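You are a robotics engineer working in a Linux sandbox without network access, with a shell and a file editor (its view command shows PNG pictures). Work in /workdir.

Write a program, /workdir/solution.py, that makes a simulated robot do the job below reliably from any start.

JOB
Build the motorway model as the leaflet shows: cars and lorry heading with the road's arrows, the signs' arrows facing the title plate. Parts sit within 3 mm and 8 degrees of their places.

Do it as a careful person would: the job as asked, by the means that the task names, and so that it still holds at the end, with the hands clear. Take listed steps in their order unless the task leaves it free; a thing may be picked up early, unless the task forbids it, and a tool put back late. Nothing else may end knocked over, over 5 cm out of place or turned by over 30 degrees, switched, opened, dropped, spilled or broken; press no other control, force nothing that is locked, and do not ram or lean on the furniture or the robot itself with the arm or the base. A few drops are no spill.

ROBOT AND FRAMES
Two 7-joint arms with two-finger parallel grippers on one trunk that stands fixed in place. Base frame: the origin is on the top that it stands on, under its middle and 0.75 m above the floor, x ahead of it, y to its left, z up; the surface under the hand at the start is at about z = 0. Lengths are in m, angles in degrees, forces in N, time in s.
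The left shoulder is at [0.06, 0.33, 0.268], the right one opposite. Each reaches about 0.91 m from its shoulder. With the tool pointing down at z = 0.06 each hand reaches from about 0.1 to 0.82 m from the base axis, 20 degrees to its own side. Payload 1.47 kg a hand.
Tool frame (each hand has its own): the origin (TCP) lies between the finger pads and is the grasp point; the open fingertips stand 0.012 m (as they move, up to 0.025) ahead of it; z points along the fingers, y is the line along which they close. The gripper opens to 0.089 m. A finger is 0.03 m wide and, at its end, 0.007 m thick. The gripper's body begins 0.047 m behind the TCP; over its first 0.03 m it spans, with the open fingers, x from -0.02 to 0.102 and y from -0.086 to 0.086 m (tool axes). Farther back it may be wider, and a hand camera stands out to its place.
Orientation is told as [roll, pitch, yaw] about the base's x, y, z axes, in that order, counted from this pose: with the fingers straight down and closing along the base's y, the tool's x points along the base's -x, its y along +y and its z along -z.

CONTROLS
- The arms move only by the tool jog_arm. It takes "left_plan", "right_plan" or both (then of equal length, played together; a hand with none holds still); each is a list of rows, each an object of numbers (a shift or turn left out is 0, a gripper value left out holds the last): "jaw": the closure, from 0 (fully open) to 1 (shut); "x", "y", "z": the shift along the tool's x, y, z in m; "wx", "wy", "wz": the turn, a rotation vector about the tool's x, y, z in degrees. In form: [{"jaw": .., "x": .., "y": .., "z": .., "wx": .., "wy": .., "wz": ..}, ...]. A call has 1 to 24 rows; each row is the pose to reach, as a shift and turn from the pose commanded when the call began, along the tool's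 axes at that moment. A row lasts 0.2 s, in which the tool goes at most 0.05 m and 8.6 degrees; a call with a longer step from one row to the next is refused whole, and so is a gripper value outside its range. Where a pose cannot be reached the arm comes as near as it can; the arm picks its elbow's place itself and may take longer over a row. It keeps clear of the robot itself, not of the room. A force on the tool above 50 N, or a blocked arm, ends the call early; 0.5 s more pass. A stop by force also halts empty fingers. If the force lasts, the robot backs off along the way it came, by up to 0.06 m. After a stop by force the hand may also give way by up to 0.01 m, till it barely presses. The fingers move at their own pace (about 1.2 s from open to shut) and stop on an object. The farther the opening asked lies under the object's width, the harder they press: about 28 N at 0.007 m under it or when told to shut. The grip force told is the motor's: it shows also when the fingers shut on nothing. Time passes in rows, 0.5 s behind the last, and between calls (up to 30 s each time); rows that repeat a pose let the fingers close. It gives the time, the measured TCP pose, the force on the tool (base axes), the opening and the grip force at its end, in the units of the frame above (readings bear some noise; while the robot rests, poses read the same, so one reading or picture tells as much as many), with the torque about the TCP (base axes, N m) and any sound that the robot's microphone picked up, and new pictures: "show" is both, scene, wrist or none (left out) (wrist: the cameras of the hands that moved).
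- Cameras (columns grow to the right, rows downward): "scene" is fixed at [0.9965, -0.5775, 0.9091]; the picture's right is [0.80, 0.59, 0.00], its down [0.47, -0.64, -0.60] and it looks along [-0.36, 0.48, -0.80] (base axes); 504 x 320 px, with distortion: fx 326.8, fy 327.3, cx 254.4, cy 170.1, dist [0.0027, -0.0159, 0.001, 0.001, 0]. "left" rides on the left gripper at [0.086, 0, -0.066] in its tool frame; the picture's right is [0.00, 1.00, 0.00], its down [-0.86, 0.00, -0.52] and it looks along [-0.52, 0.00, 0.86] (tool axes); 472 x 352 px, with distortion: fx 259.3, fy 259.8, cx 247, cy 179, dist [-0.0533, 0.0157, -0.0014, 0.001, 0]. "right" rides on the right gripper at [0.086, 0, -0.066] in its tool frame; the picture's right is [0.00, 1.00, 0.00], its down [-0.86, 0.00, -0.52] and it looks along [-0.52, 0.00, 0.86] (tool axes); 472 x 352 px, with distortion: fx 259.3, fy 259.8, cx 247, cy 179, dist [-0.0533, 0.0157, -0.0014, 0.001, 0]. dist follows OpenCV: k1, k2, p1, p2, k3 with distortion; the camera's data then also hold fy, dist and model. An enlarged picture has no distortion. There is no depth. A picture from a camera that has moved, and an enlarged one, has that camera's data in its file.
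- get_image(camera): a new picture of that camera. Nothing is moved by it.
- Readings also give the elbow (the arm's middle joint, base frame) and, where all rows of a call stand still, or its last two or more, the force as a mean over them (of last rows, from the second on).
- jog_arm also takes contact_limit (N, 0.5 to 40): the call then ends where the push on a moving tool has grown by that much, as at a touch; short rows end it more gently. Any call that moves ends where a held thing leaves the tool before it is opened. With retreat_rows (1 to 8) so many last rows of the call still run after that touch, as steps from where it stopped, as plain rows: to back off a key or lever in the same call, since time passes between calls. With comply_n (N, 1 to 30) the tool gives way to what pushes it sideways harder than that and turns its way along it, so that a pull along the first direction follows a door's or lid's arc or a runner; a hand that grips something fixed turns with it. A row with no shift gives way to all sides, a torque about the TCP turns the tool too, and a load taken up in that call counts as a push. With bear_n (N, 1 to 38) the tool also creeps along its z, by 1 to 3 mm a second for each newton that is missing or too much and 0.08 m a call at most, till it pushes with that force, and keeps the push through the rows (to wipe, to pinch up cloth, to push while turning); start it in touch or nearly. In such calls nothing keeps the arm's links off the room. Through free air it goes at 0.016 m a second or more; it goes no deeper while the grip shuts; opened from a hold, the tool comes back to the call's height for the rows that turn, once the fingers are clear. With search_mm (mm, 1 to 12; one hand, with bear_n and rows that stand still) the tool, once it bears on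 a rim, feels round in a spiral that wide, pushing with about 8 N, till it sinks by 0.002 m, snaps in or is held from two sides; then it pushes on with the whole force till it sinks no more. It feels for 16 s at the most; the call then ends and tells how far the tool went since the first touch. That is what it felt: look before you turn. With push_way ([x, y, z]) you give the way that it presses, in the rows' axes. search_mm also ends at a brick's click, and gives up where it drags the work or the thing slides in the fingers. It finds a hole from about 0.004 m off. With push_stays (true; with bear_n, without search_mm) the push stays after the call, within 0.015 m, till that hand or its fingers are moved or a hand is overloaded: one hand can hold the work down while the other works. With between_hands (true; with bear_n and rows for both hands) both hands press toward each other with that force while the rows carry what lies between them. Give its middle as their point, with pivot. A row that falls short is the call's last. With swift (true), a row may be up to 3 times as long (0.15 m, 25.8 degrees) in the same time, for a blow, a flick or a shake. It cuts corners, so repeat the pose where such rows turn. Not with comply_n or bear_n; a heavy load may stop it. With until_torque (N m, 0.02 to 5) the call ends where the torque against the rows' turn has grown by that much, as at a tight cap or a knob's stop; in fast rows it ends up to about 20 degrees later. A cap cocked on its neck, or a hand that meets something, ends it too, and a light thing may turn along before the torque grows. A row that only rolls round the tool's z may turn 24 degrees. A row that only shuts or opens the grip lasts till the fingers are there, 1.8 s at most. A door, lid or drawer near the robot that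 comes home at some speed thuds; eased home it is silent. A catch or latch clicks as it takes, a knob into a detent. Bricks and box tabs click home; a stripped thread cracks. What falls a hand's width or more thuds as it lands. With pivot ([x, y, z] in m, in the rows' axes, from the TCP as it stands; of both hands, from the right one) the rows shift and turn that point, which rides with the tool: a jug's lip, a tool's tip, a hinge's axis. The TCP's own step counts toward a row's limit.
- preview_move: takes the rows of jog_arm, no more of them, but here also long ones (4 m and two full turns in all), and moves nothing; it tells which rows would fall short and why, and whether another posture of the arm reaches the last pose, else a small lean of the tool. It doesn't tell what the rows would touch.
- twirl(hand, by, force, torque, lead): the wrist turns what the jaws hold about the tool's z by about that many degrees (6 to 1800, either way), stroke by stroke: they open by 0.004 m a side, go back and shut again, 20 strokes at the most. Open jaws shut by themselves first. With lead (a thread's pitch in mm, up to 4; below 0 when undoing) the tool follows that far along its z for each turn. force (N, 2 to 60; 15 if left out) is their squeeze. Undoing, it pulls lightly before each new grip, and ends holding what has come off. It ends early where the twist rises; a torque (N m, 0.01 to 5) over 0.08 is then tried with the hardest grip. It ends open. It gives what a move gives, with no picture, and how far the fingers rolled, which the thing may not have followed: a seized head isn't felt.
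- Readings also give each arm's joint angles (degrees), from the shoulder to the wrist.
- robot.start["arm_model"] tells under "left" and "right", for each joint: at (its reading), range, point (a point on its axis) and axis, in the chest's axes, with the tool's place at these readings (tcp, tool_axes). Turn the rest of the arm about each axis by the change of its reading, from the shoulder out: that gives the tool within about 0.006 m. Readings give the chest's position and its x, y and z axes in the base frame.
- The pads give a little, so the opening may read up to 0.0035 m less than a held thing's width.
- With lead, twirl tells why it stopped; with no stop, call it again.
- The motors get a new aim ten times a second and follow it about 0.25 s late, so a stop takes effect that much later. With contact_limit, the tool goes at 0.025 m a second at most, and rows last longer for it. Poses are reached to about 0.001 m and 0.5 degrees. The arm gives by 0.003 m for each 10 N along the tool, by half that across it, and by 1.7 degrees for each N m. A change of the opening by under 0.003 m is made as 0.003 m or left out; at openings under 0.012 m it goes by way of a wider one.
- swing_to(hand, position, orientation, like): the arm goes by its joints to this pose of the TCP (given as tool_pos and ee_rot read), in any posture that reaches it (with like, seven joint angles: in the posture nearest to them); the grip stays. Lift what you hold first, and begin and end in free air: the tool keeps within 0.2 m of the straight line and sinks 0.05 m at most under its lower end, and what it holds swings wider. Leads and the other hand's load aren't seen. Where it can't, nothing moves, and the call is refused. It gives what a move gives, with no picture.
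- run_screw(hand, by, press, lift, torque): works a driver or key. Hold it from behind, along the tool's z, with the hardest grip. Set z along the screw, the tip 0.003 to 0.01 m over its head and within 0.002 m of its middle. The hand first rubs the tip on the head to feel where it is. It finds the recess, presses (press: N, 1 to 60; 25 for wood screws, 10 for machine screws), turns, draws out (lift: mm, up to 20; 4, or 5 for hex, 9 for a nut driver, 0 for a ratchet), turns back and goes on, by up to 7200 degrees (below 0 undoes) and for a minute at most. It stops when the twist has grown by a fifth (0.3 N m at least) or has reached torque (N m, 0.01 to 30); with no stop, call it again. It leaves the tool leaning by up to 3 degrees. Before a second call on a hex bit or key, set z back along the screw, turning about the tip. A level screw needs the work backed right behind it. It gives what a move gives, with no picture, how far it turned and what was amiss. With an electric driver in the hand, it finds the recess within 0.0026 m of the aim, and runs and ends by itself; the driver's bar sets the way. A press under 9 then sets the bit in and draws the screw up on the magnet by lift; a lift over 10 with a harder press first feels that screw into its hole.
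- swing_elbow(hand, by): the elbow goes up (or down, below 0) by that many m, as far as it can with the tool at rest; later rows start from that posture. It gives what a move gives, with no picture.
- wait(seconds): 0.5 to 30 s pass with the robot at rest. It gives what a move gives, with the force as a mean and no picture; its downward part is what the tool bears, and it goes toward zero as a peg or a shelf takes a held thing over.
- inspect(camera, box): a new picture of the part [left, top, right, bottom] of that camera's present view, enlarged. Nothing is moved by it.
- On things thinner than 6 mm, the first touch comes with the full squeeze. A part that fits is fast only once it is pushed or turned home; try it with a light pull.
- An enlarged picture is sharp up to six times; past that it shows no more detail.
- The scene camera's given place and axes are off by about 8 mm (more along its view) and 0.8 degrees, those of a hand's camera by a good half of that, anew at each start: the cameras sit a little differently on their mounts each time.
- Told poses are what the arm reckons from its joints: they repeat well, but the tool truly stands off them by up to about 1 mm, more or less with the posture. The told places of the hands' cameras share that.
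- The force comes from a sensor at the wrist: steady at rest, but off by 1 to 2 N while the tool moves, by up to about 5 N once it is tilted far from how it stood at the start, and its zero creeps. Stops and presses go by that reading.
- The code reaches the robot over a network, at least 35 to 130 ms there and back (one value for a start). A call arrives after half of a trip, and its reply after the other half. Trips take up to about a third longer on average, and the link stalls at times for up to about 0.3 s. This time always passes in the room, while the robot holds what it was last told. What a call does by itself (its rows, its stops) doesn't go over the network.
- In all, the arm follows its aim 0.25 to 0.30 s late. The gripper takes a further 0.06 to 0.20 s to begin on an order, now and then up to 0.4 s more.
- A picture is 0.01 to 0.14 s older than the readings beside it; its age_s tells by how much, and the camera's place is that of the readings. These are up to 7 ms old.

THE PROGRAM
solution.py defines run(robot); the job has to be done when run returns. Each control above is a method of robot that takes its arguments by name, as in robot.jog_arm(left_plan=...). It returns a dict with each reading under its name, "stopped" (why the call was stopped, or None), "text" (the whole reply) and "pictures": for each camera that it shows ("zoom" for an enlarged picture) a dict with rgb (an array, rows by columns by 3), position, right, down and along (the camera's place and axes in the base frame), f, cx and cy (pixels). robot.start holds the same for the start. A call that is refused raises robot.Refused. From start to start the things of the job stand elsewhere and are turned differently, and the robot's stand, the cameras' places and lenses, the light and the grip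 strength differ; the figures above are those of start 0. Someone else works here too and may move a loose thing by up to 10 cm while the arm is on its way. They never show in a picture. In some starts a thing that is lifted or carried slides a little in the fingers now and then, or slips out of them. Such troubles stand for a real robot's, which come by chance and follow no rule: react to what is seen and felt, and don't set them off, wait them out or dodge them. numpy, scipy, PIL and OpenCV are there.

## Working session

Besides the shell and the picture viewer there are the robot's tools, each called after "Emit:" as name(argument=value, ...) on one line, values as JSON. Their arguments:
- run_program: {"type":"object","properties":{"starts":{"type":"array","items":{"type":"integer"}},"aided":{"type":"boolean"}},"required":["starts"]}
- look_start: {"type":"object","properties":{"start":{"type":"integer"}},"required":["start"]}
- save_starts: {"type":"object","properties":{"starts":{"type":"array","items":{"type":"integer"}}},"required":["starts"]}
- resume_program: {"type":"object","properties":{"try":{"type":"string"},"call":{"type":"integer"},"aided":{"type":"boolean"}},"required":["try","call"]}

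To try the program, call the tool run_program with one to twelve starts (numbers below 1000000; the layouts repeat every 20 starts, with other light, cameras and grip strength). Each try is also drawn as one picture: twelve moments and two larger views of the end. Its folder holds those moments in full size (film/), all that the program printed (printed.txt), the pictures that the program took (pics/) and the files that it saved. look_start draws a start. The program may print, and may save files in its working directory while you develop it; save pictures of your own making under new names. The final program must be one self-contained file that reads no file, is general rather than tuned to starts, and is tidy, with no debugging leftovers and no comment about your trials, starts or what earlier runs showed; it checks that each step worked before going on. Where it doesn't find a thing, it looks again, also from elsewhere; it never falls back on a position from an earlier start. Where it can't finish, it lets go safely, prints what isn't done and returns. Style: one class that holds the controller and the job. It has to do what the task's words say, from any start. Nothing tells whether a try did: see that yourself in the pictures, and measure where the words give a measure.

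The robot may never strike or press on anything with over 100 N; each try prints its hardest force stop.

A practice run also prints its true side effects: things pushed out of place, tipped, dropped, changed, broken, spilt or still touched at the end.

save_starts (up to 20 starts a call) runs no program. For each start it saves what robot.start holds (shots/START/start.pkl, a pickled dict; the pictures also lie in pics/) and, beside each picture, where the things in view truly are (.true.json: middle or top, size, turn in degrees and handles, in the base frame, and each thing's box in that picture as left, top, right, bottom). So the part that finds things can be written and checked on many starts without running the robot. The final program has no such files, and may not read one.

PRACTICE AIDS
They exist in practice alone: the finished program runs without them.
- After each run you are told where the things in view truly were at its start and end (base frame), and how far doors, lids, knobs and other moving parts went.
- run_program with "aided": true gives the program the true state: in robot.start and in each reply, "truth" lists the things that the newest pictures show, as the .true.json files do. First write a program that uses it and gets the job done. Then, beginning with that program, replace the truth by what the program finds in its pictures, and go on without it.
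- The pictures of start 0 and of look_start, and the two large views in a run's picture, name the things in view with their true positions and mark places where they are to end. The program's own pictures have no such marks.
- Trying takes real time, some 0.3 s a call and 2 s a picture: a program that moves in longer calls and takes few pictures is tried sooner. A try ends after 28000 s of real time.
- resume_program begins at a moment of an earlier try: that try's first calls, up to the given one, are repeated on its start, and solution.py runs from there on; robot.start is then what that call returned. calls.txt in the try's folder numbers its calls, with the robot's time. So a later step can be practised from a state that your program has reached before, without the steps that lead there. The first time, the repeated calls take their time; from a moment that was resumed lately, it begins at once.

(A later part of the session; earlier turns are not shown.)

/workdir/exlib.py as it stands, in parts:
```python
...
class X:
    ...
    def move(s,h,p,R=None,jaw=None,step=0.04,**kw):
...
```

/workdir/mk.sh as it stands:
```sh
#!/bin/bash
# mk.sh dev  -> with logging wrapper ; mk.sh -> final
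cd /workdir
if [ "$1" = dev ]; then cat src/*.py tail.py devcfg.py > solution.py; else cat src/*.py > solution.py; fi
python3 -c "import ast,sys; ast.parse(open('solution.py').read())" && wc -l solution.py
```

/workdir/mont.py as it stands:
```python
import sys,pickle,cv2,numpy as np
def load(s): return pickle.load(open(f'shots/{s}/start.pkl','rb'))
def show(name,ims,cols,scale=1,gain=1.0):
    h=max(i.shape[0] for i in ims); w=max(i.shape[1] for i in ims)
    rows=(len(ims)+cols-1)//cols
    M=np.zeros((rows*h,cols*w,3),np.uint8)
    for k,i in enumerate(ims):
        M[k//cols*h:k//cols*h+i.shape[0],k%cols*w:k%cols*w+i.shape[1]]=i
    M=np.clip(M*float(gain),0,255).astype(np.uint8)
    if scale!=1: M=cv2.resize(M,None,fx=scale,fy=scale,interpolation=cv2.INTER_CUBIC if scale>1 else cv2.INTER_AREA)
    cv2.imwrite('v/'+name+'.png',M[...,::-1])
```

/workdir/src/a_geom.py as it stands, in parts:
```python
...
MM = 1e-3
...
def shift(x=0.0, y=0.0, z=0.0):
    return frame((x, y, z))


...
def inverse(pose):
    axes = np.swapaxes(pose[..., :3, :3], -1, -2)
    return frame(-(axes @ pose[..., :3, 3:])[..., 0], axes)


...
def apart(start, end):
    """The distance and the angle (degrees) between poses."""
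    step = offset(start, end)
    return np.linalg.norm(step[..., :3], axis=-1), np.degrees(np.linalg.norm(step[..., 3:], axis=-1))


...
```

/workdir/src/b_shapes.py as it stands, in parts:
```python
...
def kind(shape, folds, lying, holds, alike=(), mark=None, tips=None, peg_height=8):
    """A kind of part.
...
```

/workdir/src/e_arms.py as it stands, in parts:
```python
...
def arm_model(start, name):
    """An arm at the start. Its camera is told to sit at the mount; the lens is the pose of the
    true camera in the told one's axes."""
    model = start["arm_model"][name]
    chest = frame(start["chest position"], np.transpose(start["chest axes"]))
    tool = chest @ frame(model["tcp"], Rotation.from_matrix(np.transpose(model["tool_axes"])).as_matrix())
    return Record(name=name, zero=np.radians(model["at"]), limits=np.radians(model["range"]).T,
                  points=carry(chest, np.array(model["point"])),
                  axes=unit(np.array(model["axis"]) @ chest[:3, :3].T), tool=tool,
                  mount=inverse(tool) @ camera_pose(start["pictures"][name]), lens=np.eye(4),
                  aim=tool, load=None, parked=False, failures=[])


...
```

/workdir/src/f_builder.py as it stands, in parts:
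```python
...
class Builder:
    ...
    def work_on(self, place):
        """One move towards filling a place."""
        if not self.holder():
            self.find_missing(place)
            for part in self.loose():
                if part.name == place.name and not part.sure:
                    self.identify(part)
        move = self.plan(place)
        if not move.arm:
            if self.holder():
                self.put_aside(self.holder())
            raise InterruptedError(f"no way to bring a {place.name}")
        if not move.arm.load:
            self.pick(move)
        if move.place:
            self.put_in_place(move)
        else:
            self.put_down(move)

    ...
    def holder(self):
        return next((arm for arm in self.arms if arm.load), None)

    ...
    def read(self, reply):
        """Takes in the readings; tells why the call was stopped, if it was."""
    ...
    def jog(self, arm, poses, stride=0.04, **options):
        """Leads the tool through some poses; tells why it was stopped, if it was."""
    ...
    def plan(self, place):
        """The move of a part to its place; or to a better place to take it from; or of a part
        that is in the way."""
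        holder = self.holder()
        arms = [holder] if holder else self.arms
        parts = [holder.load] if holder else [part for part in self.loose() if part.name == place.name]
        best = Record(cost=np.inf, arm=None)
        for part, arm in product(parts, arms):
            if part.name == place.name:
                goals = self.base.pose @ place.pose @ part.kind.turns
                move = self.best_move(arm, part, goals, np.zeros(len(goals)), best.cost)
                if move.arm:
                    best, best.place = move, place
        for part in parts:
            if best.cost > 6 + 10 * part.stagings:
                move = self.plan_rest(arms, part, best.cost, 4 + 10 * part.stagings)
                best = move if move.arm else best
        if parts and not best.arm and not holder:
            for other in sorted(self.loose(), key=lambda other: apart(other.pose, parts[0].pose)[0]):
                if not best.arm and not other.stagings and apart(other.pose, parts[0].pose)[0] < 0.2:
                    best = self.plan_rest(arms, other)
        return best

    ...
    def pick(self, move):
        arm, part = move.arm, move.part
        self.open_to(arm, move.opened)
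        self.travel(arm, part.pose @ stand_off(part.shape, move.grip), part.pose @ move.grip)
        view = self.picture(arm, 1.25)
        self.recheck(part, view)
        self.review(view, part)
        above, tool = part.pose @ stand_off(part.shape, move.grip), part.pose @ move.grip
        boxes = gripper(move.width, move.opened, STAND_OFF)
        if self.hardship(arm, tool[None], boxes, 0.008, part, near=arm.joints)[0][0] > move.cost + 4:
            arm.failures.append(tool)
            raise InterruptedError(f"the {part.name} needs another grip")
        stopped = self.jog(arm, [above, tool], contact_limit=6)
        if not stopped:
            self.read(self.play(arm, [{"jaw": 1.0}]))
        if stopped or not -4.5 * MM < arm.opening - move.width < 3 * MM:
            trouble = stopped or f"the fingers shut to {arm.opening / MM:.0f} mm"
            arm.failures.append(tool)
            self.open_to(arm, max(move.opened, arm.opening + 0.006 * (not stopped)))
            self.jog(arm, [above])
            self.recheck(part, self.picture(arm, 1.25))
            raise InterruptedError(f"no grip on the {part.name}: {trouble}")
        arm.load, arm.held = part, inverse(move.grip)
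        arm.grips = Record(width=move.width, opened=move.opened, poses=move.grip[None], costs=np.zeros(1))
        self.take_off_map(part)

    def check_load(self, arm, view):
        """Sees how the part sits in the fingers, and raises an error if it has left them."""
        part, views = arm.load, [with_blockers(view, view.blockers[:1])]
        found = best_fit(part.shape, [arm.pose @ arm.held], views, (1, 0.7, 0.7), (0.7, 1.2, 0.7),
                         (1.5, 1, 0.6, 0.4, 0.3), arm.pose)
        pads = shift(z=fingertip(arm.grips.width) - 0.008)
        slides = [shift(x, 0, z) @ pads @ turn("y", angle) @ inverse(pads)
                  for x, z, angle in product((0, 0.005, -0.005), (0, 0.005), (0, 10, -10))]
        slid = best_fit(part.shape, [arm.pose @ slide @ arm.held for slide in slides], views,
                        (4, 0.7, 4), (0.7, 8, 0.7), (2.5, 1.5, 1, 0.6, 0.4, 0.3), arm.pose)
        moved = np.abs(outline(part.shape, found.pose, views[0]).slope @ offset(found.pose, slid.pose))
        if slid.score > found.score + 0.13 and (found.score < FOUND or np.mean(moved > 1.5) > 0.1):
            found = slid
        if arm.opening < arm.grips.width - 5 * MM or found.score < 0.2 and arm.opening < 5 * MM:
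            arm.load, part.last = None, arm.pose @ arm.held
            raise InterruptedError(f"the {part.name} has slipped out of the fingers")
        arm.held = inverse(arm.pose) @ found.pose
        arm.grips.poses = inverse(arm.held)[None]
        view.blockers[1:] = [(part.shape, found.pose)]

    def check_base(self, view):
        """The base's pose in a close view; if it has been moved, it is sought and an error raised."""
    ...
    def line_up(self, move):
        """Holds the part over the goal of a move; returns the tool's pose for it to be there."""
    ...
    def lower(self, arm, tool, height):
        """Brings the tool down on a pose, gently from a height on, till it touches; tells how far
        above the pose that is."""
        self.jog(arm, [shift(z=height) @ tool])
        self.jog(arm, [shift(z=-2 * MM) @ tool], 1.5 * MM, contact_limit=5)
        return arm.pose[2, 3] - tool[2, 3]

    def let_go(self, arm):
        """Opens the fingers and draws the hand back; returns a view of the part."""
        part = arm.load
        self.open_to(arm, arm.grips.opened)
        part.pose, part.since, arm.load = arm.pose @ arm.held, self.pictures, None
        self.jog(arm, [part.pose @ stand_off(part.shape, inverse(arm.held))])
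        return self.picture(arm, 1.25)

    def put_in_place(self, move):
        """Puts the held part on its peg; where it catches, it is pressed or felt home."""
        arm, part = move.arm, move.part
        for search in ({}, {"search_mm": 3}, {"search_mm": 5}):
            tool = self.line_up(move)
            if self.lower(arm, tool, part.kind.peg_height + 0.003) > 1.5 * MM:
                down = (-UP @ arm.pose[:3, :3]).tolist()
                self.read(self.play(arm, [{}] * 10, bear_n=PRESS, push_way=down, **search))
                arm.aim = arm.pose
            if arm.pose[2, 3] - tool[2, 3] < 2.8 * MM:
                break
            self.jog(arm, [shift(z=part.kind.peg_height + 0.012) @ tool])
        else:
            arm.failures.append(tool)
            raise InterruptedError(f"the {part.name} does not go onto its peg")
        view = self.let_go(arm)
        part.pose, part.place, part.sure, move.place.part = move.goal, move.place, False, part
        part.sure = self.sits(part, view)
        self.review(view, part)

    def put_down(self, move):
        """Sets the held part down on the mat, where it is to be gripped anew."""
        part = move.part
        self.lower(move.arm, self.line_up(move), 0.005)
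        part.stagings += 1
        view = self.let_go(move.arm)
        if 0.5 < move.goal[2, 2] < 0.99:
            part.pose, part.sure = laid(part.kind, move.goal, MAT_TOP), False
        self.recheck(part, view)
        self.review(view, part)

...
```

```bash
cd /workdir && python3 - <<'E'
import re
p='src/f_builder.py'; s=open(p).read()
def rep(a,b,n=1):
    global s
    assert s.count(a)==n,(a,s.count(a)); s=s.replace(a,b)
rep("""            if part.name == place.name:
                goals = self.base.pose""","""            if part.name == place.name and not (holder and holder.regrip):
                goals = self.base.pose""")
rep("""        arm.load, arm.held = part, inverse(move.grip)
""","""        arm.load, arm.held, arm.regrip = part, inverse(move.grip), False
""")
rep("""        arm.held = inverse(arm.pose) @ found.pose
        arm.grips.poses""","""        far = np.greater(apart(arm.pose @ arm.held, found.pose), (0.006, 8)).any()
        arm.regrip |= (far or found.score < 0.2) and part.stagings < 3
        arm.held = inverse(arm.pose) @ found.pose
        arm.grips.poses""")
rep('''        """Sees how the part sits in the fingers, and raises an error if it has left them."""''',
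'''        """Sees how the part sits in the fingers, and raises an error if it has left them. One that
        has slid far is to be set down and gripped anew."""''')
rep("""            if move.place:
                goal = self.check_base(view) @ on_base
""","""            if move.place and arm.regrip:
                raise InterruptedError(f"the {part.name} does not sit in the fingers as it should")
            if move.place:
                goal = self.check_base(view) @ on_base
""")
rep("""        arm, part = move.arm, move.part
        for search in ({}, {"search_mm": 3}, {"search_mm": 5}):
            tool = self.line_up(move)
            if self.lower(arm, tool, part.kind.peg_height + 0.003) > 1.5 * MM:
""","""        arm, part, peg = move.arm, move.part, move.part.kind.peg_height
        for search in ({}, {"search_mm": 3}, {"search_mm": 5}):
            tool = self.line_up(move)
            if 1.5 * MM < self.lower(arm, tool, peg + 0.004) < peg + 0.003:
""")
rep("""            self.jog(arm, [shift(z=part.kind.peg_height + 0.012) @ tool])
        else:
            arm.failures.append(tool)
""","""            self.jog(arm, [shift(z=peg + 0.012) @ tool])
        else:
            arm.regrip = True
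""")
rep("""        part = move.part
        self.lower(move.arm, self.line_up(move), 0.005)
        part.stagings += 1
        view = self.let_go(move.arm)
""","""        arm, part = move.arm, move.part
        self.lower(arm, self.line_up(move), 0.012 if arm.regrip else 0.005)
        part.stagings, part.sure = part.stagings + 1, part.sure and not arm.regrip
        view = self.let_go(arm)
""")
open(p,'w').write(s)
p='src/e_arms.py'; s=open(p).read()
rep("aim=tool, load=None, parked=False","aim=tool, load=None, regrip=False, parked=False")
open(p,'w').write(s)
E
cat > devcfg.py <<'E'
MAX_SETBACKS=14; MAX_REAL=4000; EXTRA=0
ONLY={}
E
./mk.sh dev; (OMP_NUM_THREADS=1 python3 fake.py 4 > fk/4.txt 2>&1 & OMP_NUM_THREADS=1 python3 fake.py 19 > fk/19.txt 2>&1; wait); grep -h "==\|!!\|Setback\|Giving\|Error" fk/4.txt fk/19.txt
```

```text
2114 solution.py
Setback: no pose to go to
== layout 4 home 19 robot t 603 cpu 190 pics 94 calls 385 [] flipped steps 148
Setback: no pose to go to
Setback: no pose to go to
== layout 19 home 19 robot t 543 cpu 171 pics 89 calls 360 [] flipped steps 26
```

```bash
cd /workdir; mkdir -p snapsrc && rm -rf snapsrc/* && (OMP_NUM_THREADS=1 nohup nice -n 19 sh -c 'for k in 2 3 14 15 17 18 16; do python3 fake.py $k > fk/$k.txt 2>&1; done' > /dev/null 2>&1 &) ; sleep 1
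```

```text
(no output)
```

Emit:
run_program(starts=[29,28])

```text
start 29: the program ran to its end; ended at 719 s after 448 calls; force stops 0; side effects: none; picture: runs/010_start29/film.png
truly, at the start (base frame, m): model base middle [0.502, 0.0, 0.018], turned 90.0 degrees; model hedge middle [0.417, 0.19, 0.014], turned 86.0 degrees; model hedge middle [0.402, 0.336, 0.014], turned -121.0 degrees; model hedge middle [0.432, 0.264, 0.014], turned 54.0 degrees; white model car middle [0.546, 0.171, 0.014], turned -91.0 degrees; yellow model car middle [0.672, 0.267, 0.014], turned -103.0 degrees; red model car middle [0.58, 0.262, 0.014], turned 5.0 degrees; model lorry middle [0.388, 0.437, 0.025], turned 14.0 degrees; model container middle [0.638, 0.405, 0.019], turned 163.0 degrees; model tree middle [0.56, 0.417, 0.034], turned -140.0 degrees; model tree middle [0.649, 0.166, 0.034], turned -145.0 degrees; model tree middle [0.668, 0.072, 0.034], turned -95.0 degrees; gantry post middle [0.652, -0.264, 0.044], turned -113.0 degrees; model street lamp middle [0.597, -0.315, 0.051], turned 151.0 degrees; gantry post middle [0.597, -0.25, 0.044], turned 98.0 degrees; model street lamp middle [0.597, -0.39, 0.051], turned 169.0 degrees
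truly, at the end (base frame, m): model base middle [0.503, 0.0, 0.018], turned 90.0 degrees; model hedge middle [0.408, -0.001, 0.03], turned 90.0 degrees; model hedge middle [0.6, -0.001, 0.03], turned -90.0 degrees; model hedge middle [0.503, 0.0, 0.03], turned 90.0 degrees; white model car middle [0.468, -0.069, 0.03], turned -90.0 degrees; yellow model car middle [0.553, -0.069, 0.03], turned -90.0 degrees; red model car middle [0.549, 0.033, 0.03], turned 90.0 degrees; model lorry middle [0.474, 0.067, 0.04], turned 90.0 degrees; model container middle [0.488, 0.068, 0.048], turned 90.0 degrees; model tree middle [0.574, 0.11, 0.05], turned 155.0 degrees; model tree middle [0.602, -0.111, 0.05], turned -146.0 degrees; model tree middle [0.511, -0.11, 0.05], turned -92.0 degrees; gantry post middle [0.404, -0.11, 0.06], turned -90.0 degrees; model street lamp middle [0.456, 0.0, 0.067], turned -90.0 degrees; gantry post middle [0.404, 0.11, 0.06], turned 180.0 degrees; model street lamp middle [0.552, 0.0, 0.067], turned -90.0 degrees
p1/m0.00 [66, 75, 60, 63]
 ident green sign 1 looks (535.9 -260.5 6.5 | 0.6 -0.2 -65.7)
t598 p76 plan green sign right cost 0.6 w3 tilt 0>0  0.3s
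 recheck p76 0.66 (0.1 -0.2 -0.4 | -0.6 0.2 -0.3)
 load w2.8 firm 0.56 slid 0.68 (0.0 -0.1 0.0 | 0.1 -0.1 -0.1)
 base sup 0.95 (0.2 0.3 0.3 | -0.0 -0.0 0.0)
 lowered -0.2 [0.3 0.3]
 let go [ 0.3  0.3 -0.2]
 base sup 0.90 (-0.2 -0.1 0.2 | -0.0 -0.0 0.0)
 sits green sign True home 0.57 (0.2 -0.5 -0.1 | 0.1 -0.0 0.0) other 0.58 (0.3 -1.3 -0.3 | -1.0 -0.6 0.3)
-- call 387 real 1550
  ways 0.52/up1/m0.00 0.52/up1/m-1.00 [71, 70, 72, 69]
Setback: no pose to go to
 ident orange sign 0 looks (569.8 -511.3 0.5 | -0.1 -0.1 17.2)
t625 p79 plan orange sign right cost 3.4 w3 tilt 0>0  0.6s
 recheck p79 0.61 (0.3 0.9 -0.5 | 0.3 0.1 -0.3)
 load w2.8 firm 0.56 slid 0.56 (-0.3 0.4 -0.1 | -0.1 -0.1 0.2)
 base sup 0.91 (-0.2 0.1 0.1 | -0.0 0.1 0.0)
  #400 jog_arm {'contact_limit': 5} z 153.4 F [-0.7, 0.1, 0.6] stop: stopped in row 7 (right hand): the force on the tool changed by as much as was asked; the commanded pose now lies on the row's line, as far along as the tool got
 lowered 7.5 [-1.2  0.7]
  #401 jog_arm {'bear_n': 9.0} z 145.5 F [-1.5, -1.1, 7.8] stop: None
 let go [-0.4  1.2 -0.4]
 base sup 0.92 (0.4 0.2 0.0 | -0.0 0.1 -0.0)
 sits orange sign True home 0.67 (0.2 0.2 0.1 | 0.2 0.0 -0.4) other 0.66 (-0.3 0.7 1.1 | 0.9 1.0 -0.3)
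-- call 405 real 1661
 ident lamp 0 looks (596.9 -314.9 6.0 | 0.1 -0.0 151.0)
 ident lamp 0 looks (597.3 -390.0 6.4 | 0.1 0.1 -10.8)
t656 p82 plan lamp right cost 1.3 w3 tilt 0>0  0.8s
 recheck p82 0.68 (0.3 0.1 0.0 | -0.2 0.0 0.0)
 load w4.0 firm 0.69 slid 0.69 (-1.2 -0.0 -0.1 | -0.2 0.3 0.1)
 base sup 0.95 (-0.1 -0.4 0.5 | 0.0 -0.0 -0.1)
 lowered -0.7 [0.1 0.1]
 let go [ 0.1  0.1 -0.7]
 base sup 0.96 (0.1 -0.1 0.4 | 0.0 -0.0 0.1)
 sits lamp True home 0.65 (-0.1 0.1 -0.0 | 0.0 -0.0 -0.2) other 0.65 (-0.3 0.1 0.2 | 0.0 -0.0 -0.2)
-- call 422 real 1719
t680 p85 plan lamp right cost 0.7 w3 tilt 0>0  0.1s
 recheck p85 0.72 (-0.6 0.0 -0.4 | -0.1 -0.0 -0.2)
 load w4.0 firm 0.65 slid 0.66 (0.4 -0.1 0.1 | 0.1 -0.2 -0.0)
 base sup 0.96 (0.1 0.2 0.3 | -0.1 -0.0 -0.0)
 lowered 0.0 [0.1 0. ]
 let go [0.1 0.  0. ]
 base sup 0.96 (-0.2 -0.2 0.1 | -0.1 0.0 0.1)
 sits lamp True home 0.64 (0.1 -0.3 -0.0 | 0.0 0.1 -0.3) other 0.64 (0.4 -0.3 0.4 | -0.1 0.1 -0.3)
 base sup 0.96 (-0.3 -0.1 -0.1 | 0.0 0.1 -0.1)
 base sup 0.95 (0.2 -0.1 0.2 | 0.0 -0.0 -0.1)
The model is built.
END t 719 real 1801 pictures 90 setbacks 1

start 28: the program ran to its end; ended at 523 s after 298 calls; force stops 0; side effects: none; picture: runs/010_start28/film.png
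truly, at the start (base frame, m): model base middle [0.502, -0.3, 0.018], turned 90.0 degrees; model hedge middle [0.383, -0.119, 0.014], turned -126.0 degrees; model hedge middle [0.431, -0.07, 0.014], turned 86.0 degrees; model hedge middle [0.275, 0.017, 0.008], turned 16.0 degrees; white model car middle [0.486, -0.113, 0.014], turned 7.0 degrees; yellow model car middle [0.62, 0.03, 0.014], turned 13.0 degrees; red model car middle [0.55, 0.017, 0.014], turned 47.0 degrees; model lorry middle [0.354, 0.097, 0.023], turned 60.0 degrees; model container middle [0.692, -0.02, 0.018], turned -53.0 degrees; model tree middle [0.538, -0.089, 0.034], turned -121.0 degrees; model tree middle [0.674, -0.084, 0.034], turned -102.0 degrees; model tree middle [0.585, 0.132, 0.034], turned 176.0 degrees; gantry post middle [0.47, -0.516, 0.044], turned -2.0 degrees; model street lamp middle [0.597, -0.615, 0.051], turned 151.0 degrees; gantry post middle [0.511, -0.571, 0.044], turned 131.0 degrees; model street lamp middle [0.597, -0.69, 0.051], turned 169.0 degrees
truly, at the end (base frame, m): model base middle [0.503, -0.312, 0.018], turned 88.0 degrees; model hedge middle [0.407, -0.309, 0.03], turned -92.0 degrees; model hedge middle [0.467, 0.018, 0.014], turned 150.0 degrees; model hedge middle [0.503, -0.311, 0.03], turned -92.0 degrees; white model car middle [0.486, -0.113, 0.014], turned 7.0 degrees; yellow model car middle [0.62, 0.03, 0.014], turned 13.0 degrees; red model car middle [0.55, 0.017, 0.014], turned 47.0 degrees; model lorry middle [0.354, 0.097, 0.023], turned 60.0 degrees; model container middle [0.692, -0.02, 0.018], turned -53.0 degrees; model tree middle [0.538, -0.089, 0.034], turned -121.0 degrees; model tree middle [0.674, -0.084, 0.034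], turned -102.0 degrees; model tree middle [0.585, 0.132, 0.034], turned 176.0 degrees; gantry post middle [0.47, -0.516, 0.044], turned -2.0 degrees; model street lamp middle [0.597, -0.615, 0.051], turned 151.0 degrees; gantry post middle [0.511, -0.571, 0.044], turned 131.0 degrees; model street lamp middle [0.597, -0.69, 0.051], turned 169.0 degrees
.0 -0.1)
  ways 0.50/up1/m0.00 0.50/up0/m0.44 0.50/up0/m-1.00 0.50/up-1/m-1.00 [65, 64]
 ident hedge 1 looks (595.7 -309.6 30.6 | 143.4 89.9 -127.4)
t433 p66 plan hedge right cost 11.7 w56 tilt 45>19 STAGE (465.7 18.1 8.5 | 0.0 25.0 150.0) 0.8s
 recheck p66 0.65 (0.2 0.1 0.1 | -0.1 -0.2 0.0)
 load w56.0 firm 0.35 slid 0.45 (-0.2 -0.0 -0.5 | -0.1 -0.1 -0.0)
  #262 jog_arm {'contact_limit': 5} z 37.3 F [-0.3, -0.1, 0.5] stop: stopped in row 5 (right hand): the force on the tool changed by as much as was asked; the commanded pose now lies on the row's line, as far along as the tool got
 lowered 1.2 [0.3 0.1]
 let go [0.3 0.1 1.2]
 recheck p68 0.65 (-4.7 -0.6 -0.0 | -0.0 -0.0 -0.3)
A lorry has left its place.
-- call 266 real 1230
 find 2 views 3s: lorry 359,88,58/3
  ways 0.18/up1/m0.00 0.18/up0/m-1.00 0.18/up0/m0.00 0.18/up-1/m-1.00 [68, 70, 69]
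 find 1 views 1s: hedge 475,25,150/0
 recheck p71 0.42 (-3.4 -10.3 -0.0 | 0.0 0.0 0.4)
  ways 0.75/up1/m0.00 0.76/up0/m0.00 0.75/up0/m-1.00 0.76/up-1/m-1.00 [71]
 find 1 views 1s: hedge 455,13,150/0
 recheck p72 0.09 (11.3 20.1 0.0 | 0.1 -0.0 -0.0)
Setback: the hedge does not lie as it did
-- call 280 real 1288
  ways 0.67/up1/m0.00 0.68/up0/m-1.00 0.68/up0/m0.00 0.67/up-1/m-1.00 [72]
 find 1 views 0s: hedge 475,24,150/0
 recheck p73 0.05 (-11.7 -20.1 0.0 | -0.1 0.0 -0.0)
Setback: the hedge does not lie as it did
-- call 283 real 1296
  ways 0.76/up1/m0.00 0.76/up0/m0.00 0.76/up0/m-1.00 0.76/up-1/m-1.00 [73]
 find 1 views 0s: hedge 468,6,149/0
 recheck p74 0.27 (-3.3 19.4 0.0 | -0.0 -0.0 -0.7)
Setback: the hedge does not lie as it did
-- call 286 real 1310
  ways 0.66/up1/m0.00 0.67/up0/m-1.00 0.67/up0/m0.00 0.67/up-1/m-1.00 [74]
 find 1 views 0s: hedge 475,25,150/0
 recheck p75 0.30 (3.6 -19.5 -0.1 | 0.0 0.0 0.8)
Setback: the hedge does not lie as it did
-- call 289 real 1319
  ways 0.74/up1/m0.00 0.74/up0/m0.00 0.74/up0/m-1.00 0.74/up-1/m-1.00 [75]
 find 1 views 0s: hedge 455,13,150/0
 recheck p76 0.08 (11.9 20.1 0.1 | 0.0 -0.0 -0.1)
Setback: the hedge does not lie as it did
-- call 292 real 1327
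  ways 0.65/up1/m0.00 0.65/up0/m-1.00 0.65/up0/m0.00 0.66/up-1/m-1.00 [76]
 find 1 views 0s: hedge 475,25,150/0
 recheck p77 0.05 (-11.9 -20.1 -0.0 | -0.0 0.0 -0.2)
Setback: the hedge does not lie as it did
Giving up: dev limit
Not in place: hedge, white car, yellow car, red car, lorry, container, tree, tree, tree, post, post, beam, blue sign, green sign, orange sign, lamp, lamp
END t 523 real 1343 pictures 78 setbacks 15
```

View /workdir/runs/010_start29/film.png

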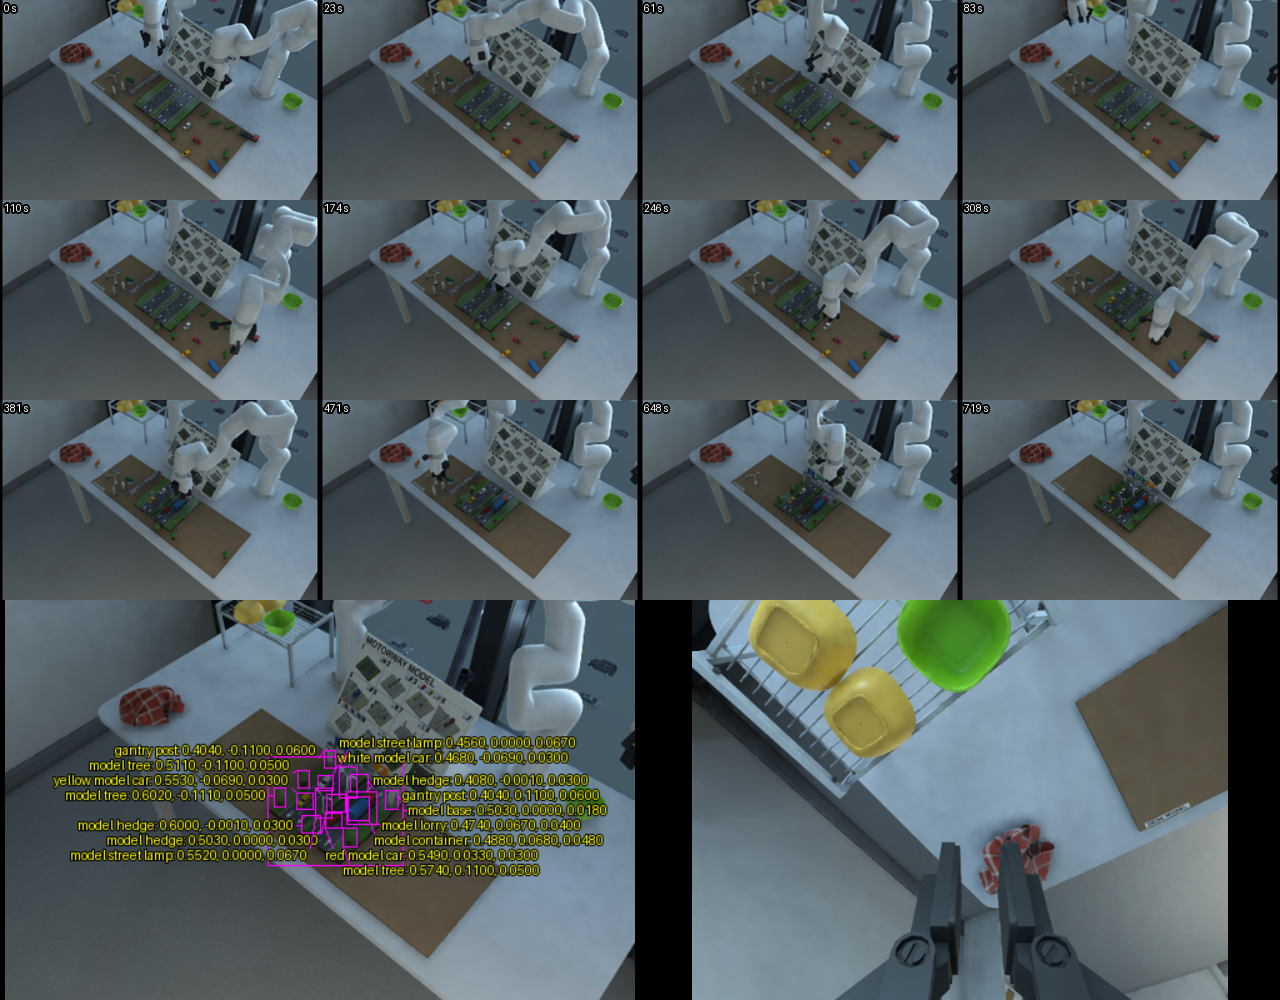

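```bash
cd /workdir; cat > lg.sh <<'E'
#!/bin/bash
sed 's/stop: stopped.*changed by as much.*/stop: touch/; s/stop: stopped.*it sank and bears.*/stop: sank/' /workdir/runs/$1/printed.txt | cut -c1-${2:-150}
E
chmod +x lg.sh; ./lg.sh 010_start28 260 | head -130; grep -h "==\|!!\|Giving\|Error" fk/{2,3,14,15,16,17,18}.txt
```

```text
 leaf 0.39 (325.1 -259.5 2.0 | 60.0 0.0 91.4) mat (523.5 -293.4 6.0 | 0.0 0.0 0.8)
 cal right sup 0.85 (499.2 -296.8 22.0 | 0.0 0.0 90.4) (0.0 -0.8 0.7 | -0.3 -0.0 -0.1)
 cal right sup 0.84 (502.4 -300.1 22.0 | 0.0 0.0 90.2) (-4.1 -1.5 -0.3 | -0.2 -0.1 0.1)
 cal right sup 0.84 (502.2 -300.1 22.0 | 0.0 0.0 90.0) (-3.4 -1.3 -0.6 | -0.2 -0.3 0.2)
 cal right sup 0.53 (489.4 -300.5 22.0 | 0.0 -0.0 89.9) (-3.3 -1.1 -0.7 | -0.1 -0.3 0.2)
 cal left sup 0.83 (489.6 -300.5 22.0 | 0.0 -0.0 89.9) (15.0 -3.2 -4.5 | -0.3 0.3 0.0)
 cal left sup 0.80 (508.7 -290.7 21.9 | 0.0 0.0 89.7) (14.7 -1.6 -5.2 | -0.4 0.4 0.2)
 cal left sup 0.82 (502.9 -311.2 22.1 | 0.0 -0.0 89.8) (14.5 -1.3 -4.9 | -0.4 0.4 0.2)
 cal left sup 0.83 (513.1 -301.5 21.9 | -0.0 0.0 89.9) (14.6 -1.0 -4.9 | -0.4 0.4 0.1)
 mat 0.27 (522.6 -299.4 6.0 | 0.0 0.0 -0.1) leaf (325.2 -254.4 2.0 | 60.0 0.0 90.9)
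-- call 33 real 158
 mat 0.33 (522.4 -300.3 6.0 | 0.0 0.0 -0.1) leaf (325.2 -254.4 2.0 | 60.0 0.0 90.9)
 find 21 views 114s: hedge 382,-119,25/90, hedge -, hedge -, white car 672,-683,0/179, yellow car -, red car -, lorry 354,85,59/6, container 693,-30,127/7, tree 586,120,4/0, tree -, tree -, post 470,-516,-1/0, post 511,-571,39/0, beam 354,-670,37/2, blue sign 
 find 12 views 10s: hedge 265,10,15/0, hedge 431,-70,85/0, yellow car -, red car -, tree 673,-84,-9/1, tree 537,-89,-3/0, orange sign 653,-556,23/0
  ways 0.71/up0/m0.00 0.71/up-1/m-1.00 0.71/up1/m0.00 0.71/up0/m0.00 [21, 23, 19, 25]
 find 1 views 1s: hedge 393,-122,52/0
 recheck p34 0.41 (8.0 10.8 4.4 | -126.9 -1.1 126.5)
Setback: the hedge does not lie as it did
-- call 114 real 642
  ways 0.72/up1/m0.00 0.72/up0/m0.00 0.72/up0/m-1.00 0.72/up-1/m-1.00 [34]
 find 1 views 1s: hedge 383,-118,53/0
 recheck p35 0.46 (-2.8 11.0 -0.4 | -0.2 -0.0 0.6)
  ways 0.75/up1/m0.00 0.75/up0/m-1.00 0.75/up0/m0.00 0.75/up-1/m-1.00 [35]
 recheck p36 0.70 (-1.1 -0.3 0.4 | 0.3 0.0 0.6)
  ways 0.72/up1/m0.00 0.72/up0/m-1.00 0.72/up0/m-1.00 0.73/up-1/m-1.00 [36, 35]
 ident hedge 2 looks (383.3 -119.0 6.2 | -0.1 0.0 53.6)
  ways 0.78/up1/m0.00 0.77/up0/m0.00 0.77/up0/m0.00 0.77/up-1/m-1.00 [35, 32]
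 find 1 views 0s: hedge 275,16,15/0
 recheck p37 0.23 (11.7 3.3 -0.0 | 0.0 -0.0 0.0)
Setback: the hedge does not lie as it did
-- call 127 real 698
  ways 0.83/up1/m0.00 0.84/up0/m0.00 0.84/up0/m-1.00 0.84/up-1/m-1.00 [37]
Setback: no pose to go to
 ident hedge 0 looks (275.6 16.7 -0.1 | -0.0 0.0 16.0)
  ways 0.46/up1/m0.00 0.46/up0/m-1.00 0.46/up0/m0.60 0.46/up-1/m-1.00 [36, 34, 35, 25]
 ident hedge 0 looks (431.9 -62.2 14.2 | 117.1 -89.9 -31.2)
t236 p38 plan hedge right cost 1.0 w16 tilt 0>0  0.4s
 recheck p38 0.76 (0.0 0.4 -0.6 | 0.1 -0.0 0.3)
 load w16.0 firm 0.66 slid 0.64 (0.0 -0.4 0.1 | 0.7 -0.0 0.0)
 base sup 0.80 (1.4 10.4 0.5 | -0.0 0.0 0.1)
 load w16.0 firm 0.61 slid 0.64 (-0.1 -0.1 0.1 | 0.3 0.0 -0.1)
 base sup 0.81 (0.1 0.1 0.5 | 0.0 0.1 0.0)
  #144 jog_arm {'contact_limit': 5} z 50.1 F [0.0, 0.4, -0.1] stop: touch
 lowered 0.0 [0.1 0.3]
 let go [0.1 0.3 0. ]
 base sup 0.86 (-0.2 0.3 0.5 | 0.0 0.0 -0.1)
 sits hedge True home 0.46 (0.5 -0.1 -0.0 | 0.0 0.1 -0.5) other 0.45 (1.6 2.0 10.1 | -0.5 0.0 -0.2)
-- call 148 real 762
t267 p42 plan hedge right cost 5.5 w16 tilt 15>15  0.6s
 recheck p42 0.82 (-0.1 -0.1 0.1 | -0.0 -0.0 -0.1)
 load w16.0 firm 0.61 slid 0.61 (0.0 -0.1 0.1 | 0.1 -0.1 0.0)
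 base sup 0.82 (0.3 -0.4 0.3 | 0.0 0.0 -0.0)
  #162 jog_arm {'contact_limit': 5} z 53.3 F [-0.4, 0.1, 0.1] stop: touch
 lowered -0.4 [-0.8  0.2]
 let go [-0.8  0.2 -0.4]
 base sup 0.84 (0.0 0.2 0.3 | -0.0 0.0 0.0)
 sits hedge True home 0.45 (0.3 -0.1 0.1 | 0.0 0.0 1.2) other 0.54 (-1.0 0.0 0.3 | 0.2 -0.7 -1.8)
-- call 166 real 823
t295 p45 plan hedge right cost 11.5 w56 tilt 30>59  0.6s
 recheck p45 0.60 (-0.2 0.1 -0.9 | -0.5 -0.0 0.1)
 load w56.0 firm 0.62 slid 0.65 (-0.3 0.1 0.4 | -0.0 -0.6 -0.0)
 base sup 0.87 (-0.1 0.1 0.3 | -0.0 -0.0 0.1)
  #181 jog_arm {'contact_limit': 5} z 56.7 F [0.4, 0.7, 0.7] stop: touch
 lowered 8.0 [0.8 0.4]
  #182 jog_arm {'bear_n': 9.0} z 56.3 F [-1.3, 1.6, 8.4] stop: None
 load w56.0 firm 0.62 slid 0.65 (0.2 -0.0 0.1 | -0.0 -0.8 -0.1)
 base sup 0.88 (0.1 -0.1 0.6 | -0.0 -0.0 -0.0)
 load w56.0 firm 0.62 slid 0.64 (0.2 0.0 0.2 | -0.0 -0.8 -0.1)
 base sup 0.87 (0.1 -0.2 0.4 | -0.0 -0.0 -0.1)
  #190 jog_arm {'contact_limit': 5} z 56.1 F [0.5, 0.7, 0.5] stop: touch
 lowered 8.1 [ 0.8 -0. ]
  #191 jog_arm {'bear_n': 9.0, 'search_mm': 3} z 45.7 F [-3.5, 1.8, 7.5] stop: None
 let go [-0.9  3.8 -2.3]
 base sup 0.85 (-11.7 -0.4 0.5 | -0.0 -0.0 -1.6)
 sits hedge False home 0.01 (-0.0 0.0 0.0 | -0.0 -0.0 0.0) other 0.52 (3.3 2.8 -1.1 | -0.4 1.6 0.4)
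 base sup 0.87 (-0.2 -0.1 0.3 | 0.1 -0.0 0.0)
 sits hedge False home 0.03 (-0.3 -0.1 0.0 | 0.0 -0.0 1.4) other 0.47 (-3.5 1.9 -0.1 | -1.5 5.3 -0.7)
The hedge does not sit in its place.
 find 1 views 1s: hedge 596,-301,89/0
 recheck p50 0.46 (13.3 3.3 0.0 | 0.0 0.0 0.8)
Setback: the hedge does not lie as it did
-- call 199 real 978
  ways 0.53/up1/m0.00 0.54/up0/m0.00 0.53/up0/m0.00 0.53/up-1/m-1.00 [50]
 recheck p51 0.66 (-1.4 1.2 0.0 | -0.0 -0.0 -0.4)
  ways 0.58/up1/m0.00 0.58/up0/m0.00 0.58/up0/m-1.00 0.58/up-1/m-1.00 [50, 51]
 find 1 views 1s: hedge 517,-216,88/0
 recheck p52 0.45 (84.4 78.9 0.0 | -0.0 -0.0 -0.3)
Setback: the hedge does not lie as it did
-- call 205 real 1008
  ways 0.51/up1/m0.00 0.51/up0/m-1.00 0.51/up0/m0.00 0.51/up-1/m0.00 [52]
 find 1 views 1s: hedge 413,-213,76/89
 recheck p53 0.30 (-8.0 104.1 8.0 | 0.1 90.0 -0.1)
Setback: the hedge does not lie as it did
-- call 208 real 1023
  ways 0.41/up0/m0.00 0.41/up-1/m-1.00 0.41/up1/m0.00 0.41/up0/m0.00 [53]
 find 1 views 1s: hedge -
 recheck p54 0.20 -
Setback: the hedge is not to be seen where it was
-- call 211 real 1036
 find 2 views 1s: hedge -
 find 5 views 2s: hedge 595,-301,88/0
  ways 0.44/up1/m0.00 0.44/up0/m0.00 0.44/up0/m0.00 0.44/up-1/m-1.00 [58, 57, 60]
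 find 1 views 1s: hedge 606,-298,88/0
 recheck p62 0.46 (2.9 -11.3 0.4 | 0.0 0.1 -0.2)
  ways 0.59/up1/m0.00 0.59/up0/m0.00 0.59/up0/m-1.00 0.59/up-1/m-1.00 [62]
 find 1 views 1s: hedge 603,-218,88/0
 recheck p63 0.32 (79.5 6.3 -0.3 | -0.0 -0.1 0.2)
Setback: the hedge does not lie as it did
-- call 242 real 1149
  ways 0.49/up1/m0.00 0.49/up0/m-1.00 0.49/up0/m0.00 0.49/up-1/m-1.00 [63]
 find 1 views 1s: hedge 596,-302,89/0
 recheck p64 0.08 (-83.7 4.8 0.1 | 0.0 0.0 0.9)
Setback: the hedge does not lie as it did
-- call 245 real 1157
  ways 0.51/up1/m0.00 0.51/up0/m0.00 0.51/up0/m-1.00 0.51/up-1/m-1.00 [64]
 recheck p65 0.48 (1.6 0.3 -0.1 | -0.0 -0.0 -0.1)
  ways 0.50/up1/m0.00 0.50/up0/m0.44 0.50/up0/m-1.00 0.50/up-1/m-1.00 [65, 64]
 ident hedge 1 looks (595.7 -309.6 30.6 | 143.4 89.9 -127.4)
t433 p66 plan hedge right cost 11.7 w56 tilt 45>19 STAGE (465.7 18.1 8.5 | 0.0 25.0 150.0) 0.8s
 recheck p66 0.65 (0.2 0.1 0.1 | -0.1 -0.2 0.0)
 load w56.0 firm 0.35 slid 0.45 (-0.2 -0.0 -0.5 | -0.1 -0.1 -0.0)
  #262 jog_arm {'contact_limit': 5} z 37.3 F [-0.3, -0.1, 0.5] stop: touch
 lowered 1.2 [0.3 0.1]
 let go [0.3 0.1 1.2]
 recheck p68 0.65 (-4.7 -0.6 -0.0 | -0.0 -0.0 -0.3)
A lorry has left its place.
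-- call 266 real 1230
 find 2 views 3s: lorry 359,88,58/3
  ways 0.18/up1/m0.00 0.18/up0/m-1.00 0.18/up0/m0.00 0.18/up-1/m-1.00 [68, 70, 69]
 find 1 views 1s: hedge 475,25,150/0
   !! hits rack/cloth
== layout 2 home 19 robot t 566 cpu 179 pics 92 calls 376 ['hits rack/cloth'] flipped steps 92
== layout 3 home 19 robot t 564 cpu 186 pics 90 calls 364 [] flipped steps 178
== layout 14 home 19 robot t 544 cpu 158 pics 94 calls 366 [] flipped steps 53
   !! right link hits leaflet
== layout 15 home 19 robot t 546 cpu 159 pics 91 calls 367 ['right link hits leaflet'] flipped steps 26
== layout 16 home 18 robot t 547 cpu 184 pics 91 calls 367 [] flipped steps 94
== layout 17 home 19 robot t 546 cpu 171 pics 94 calls 367 [] flipped steps 26
   !! hits rack/cloth
== layout 18 home 19 robot t 528 cpu 201 pics 90 calls 360 ['hits rack/cloth'] flipped steps 110
```

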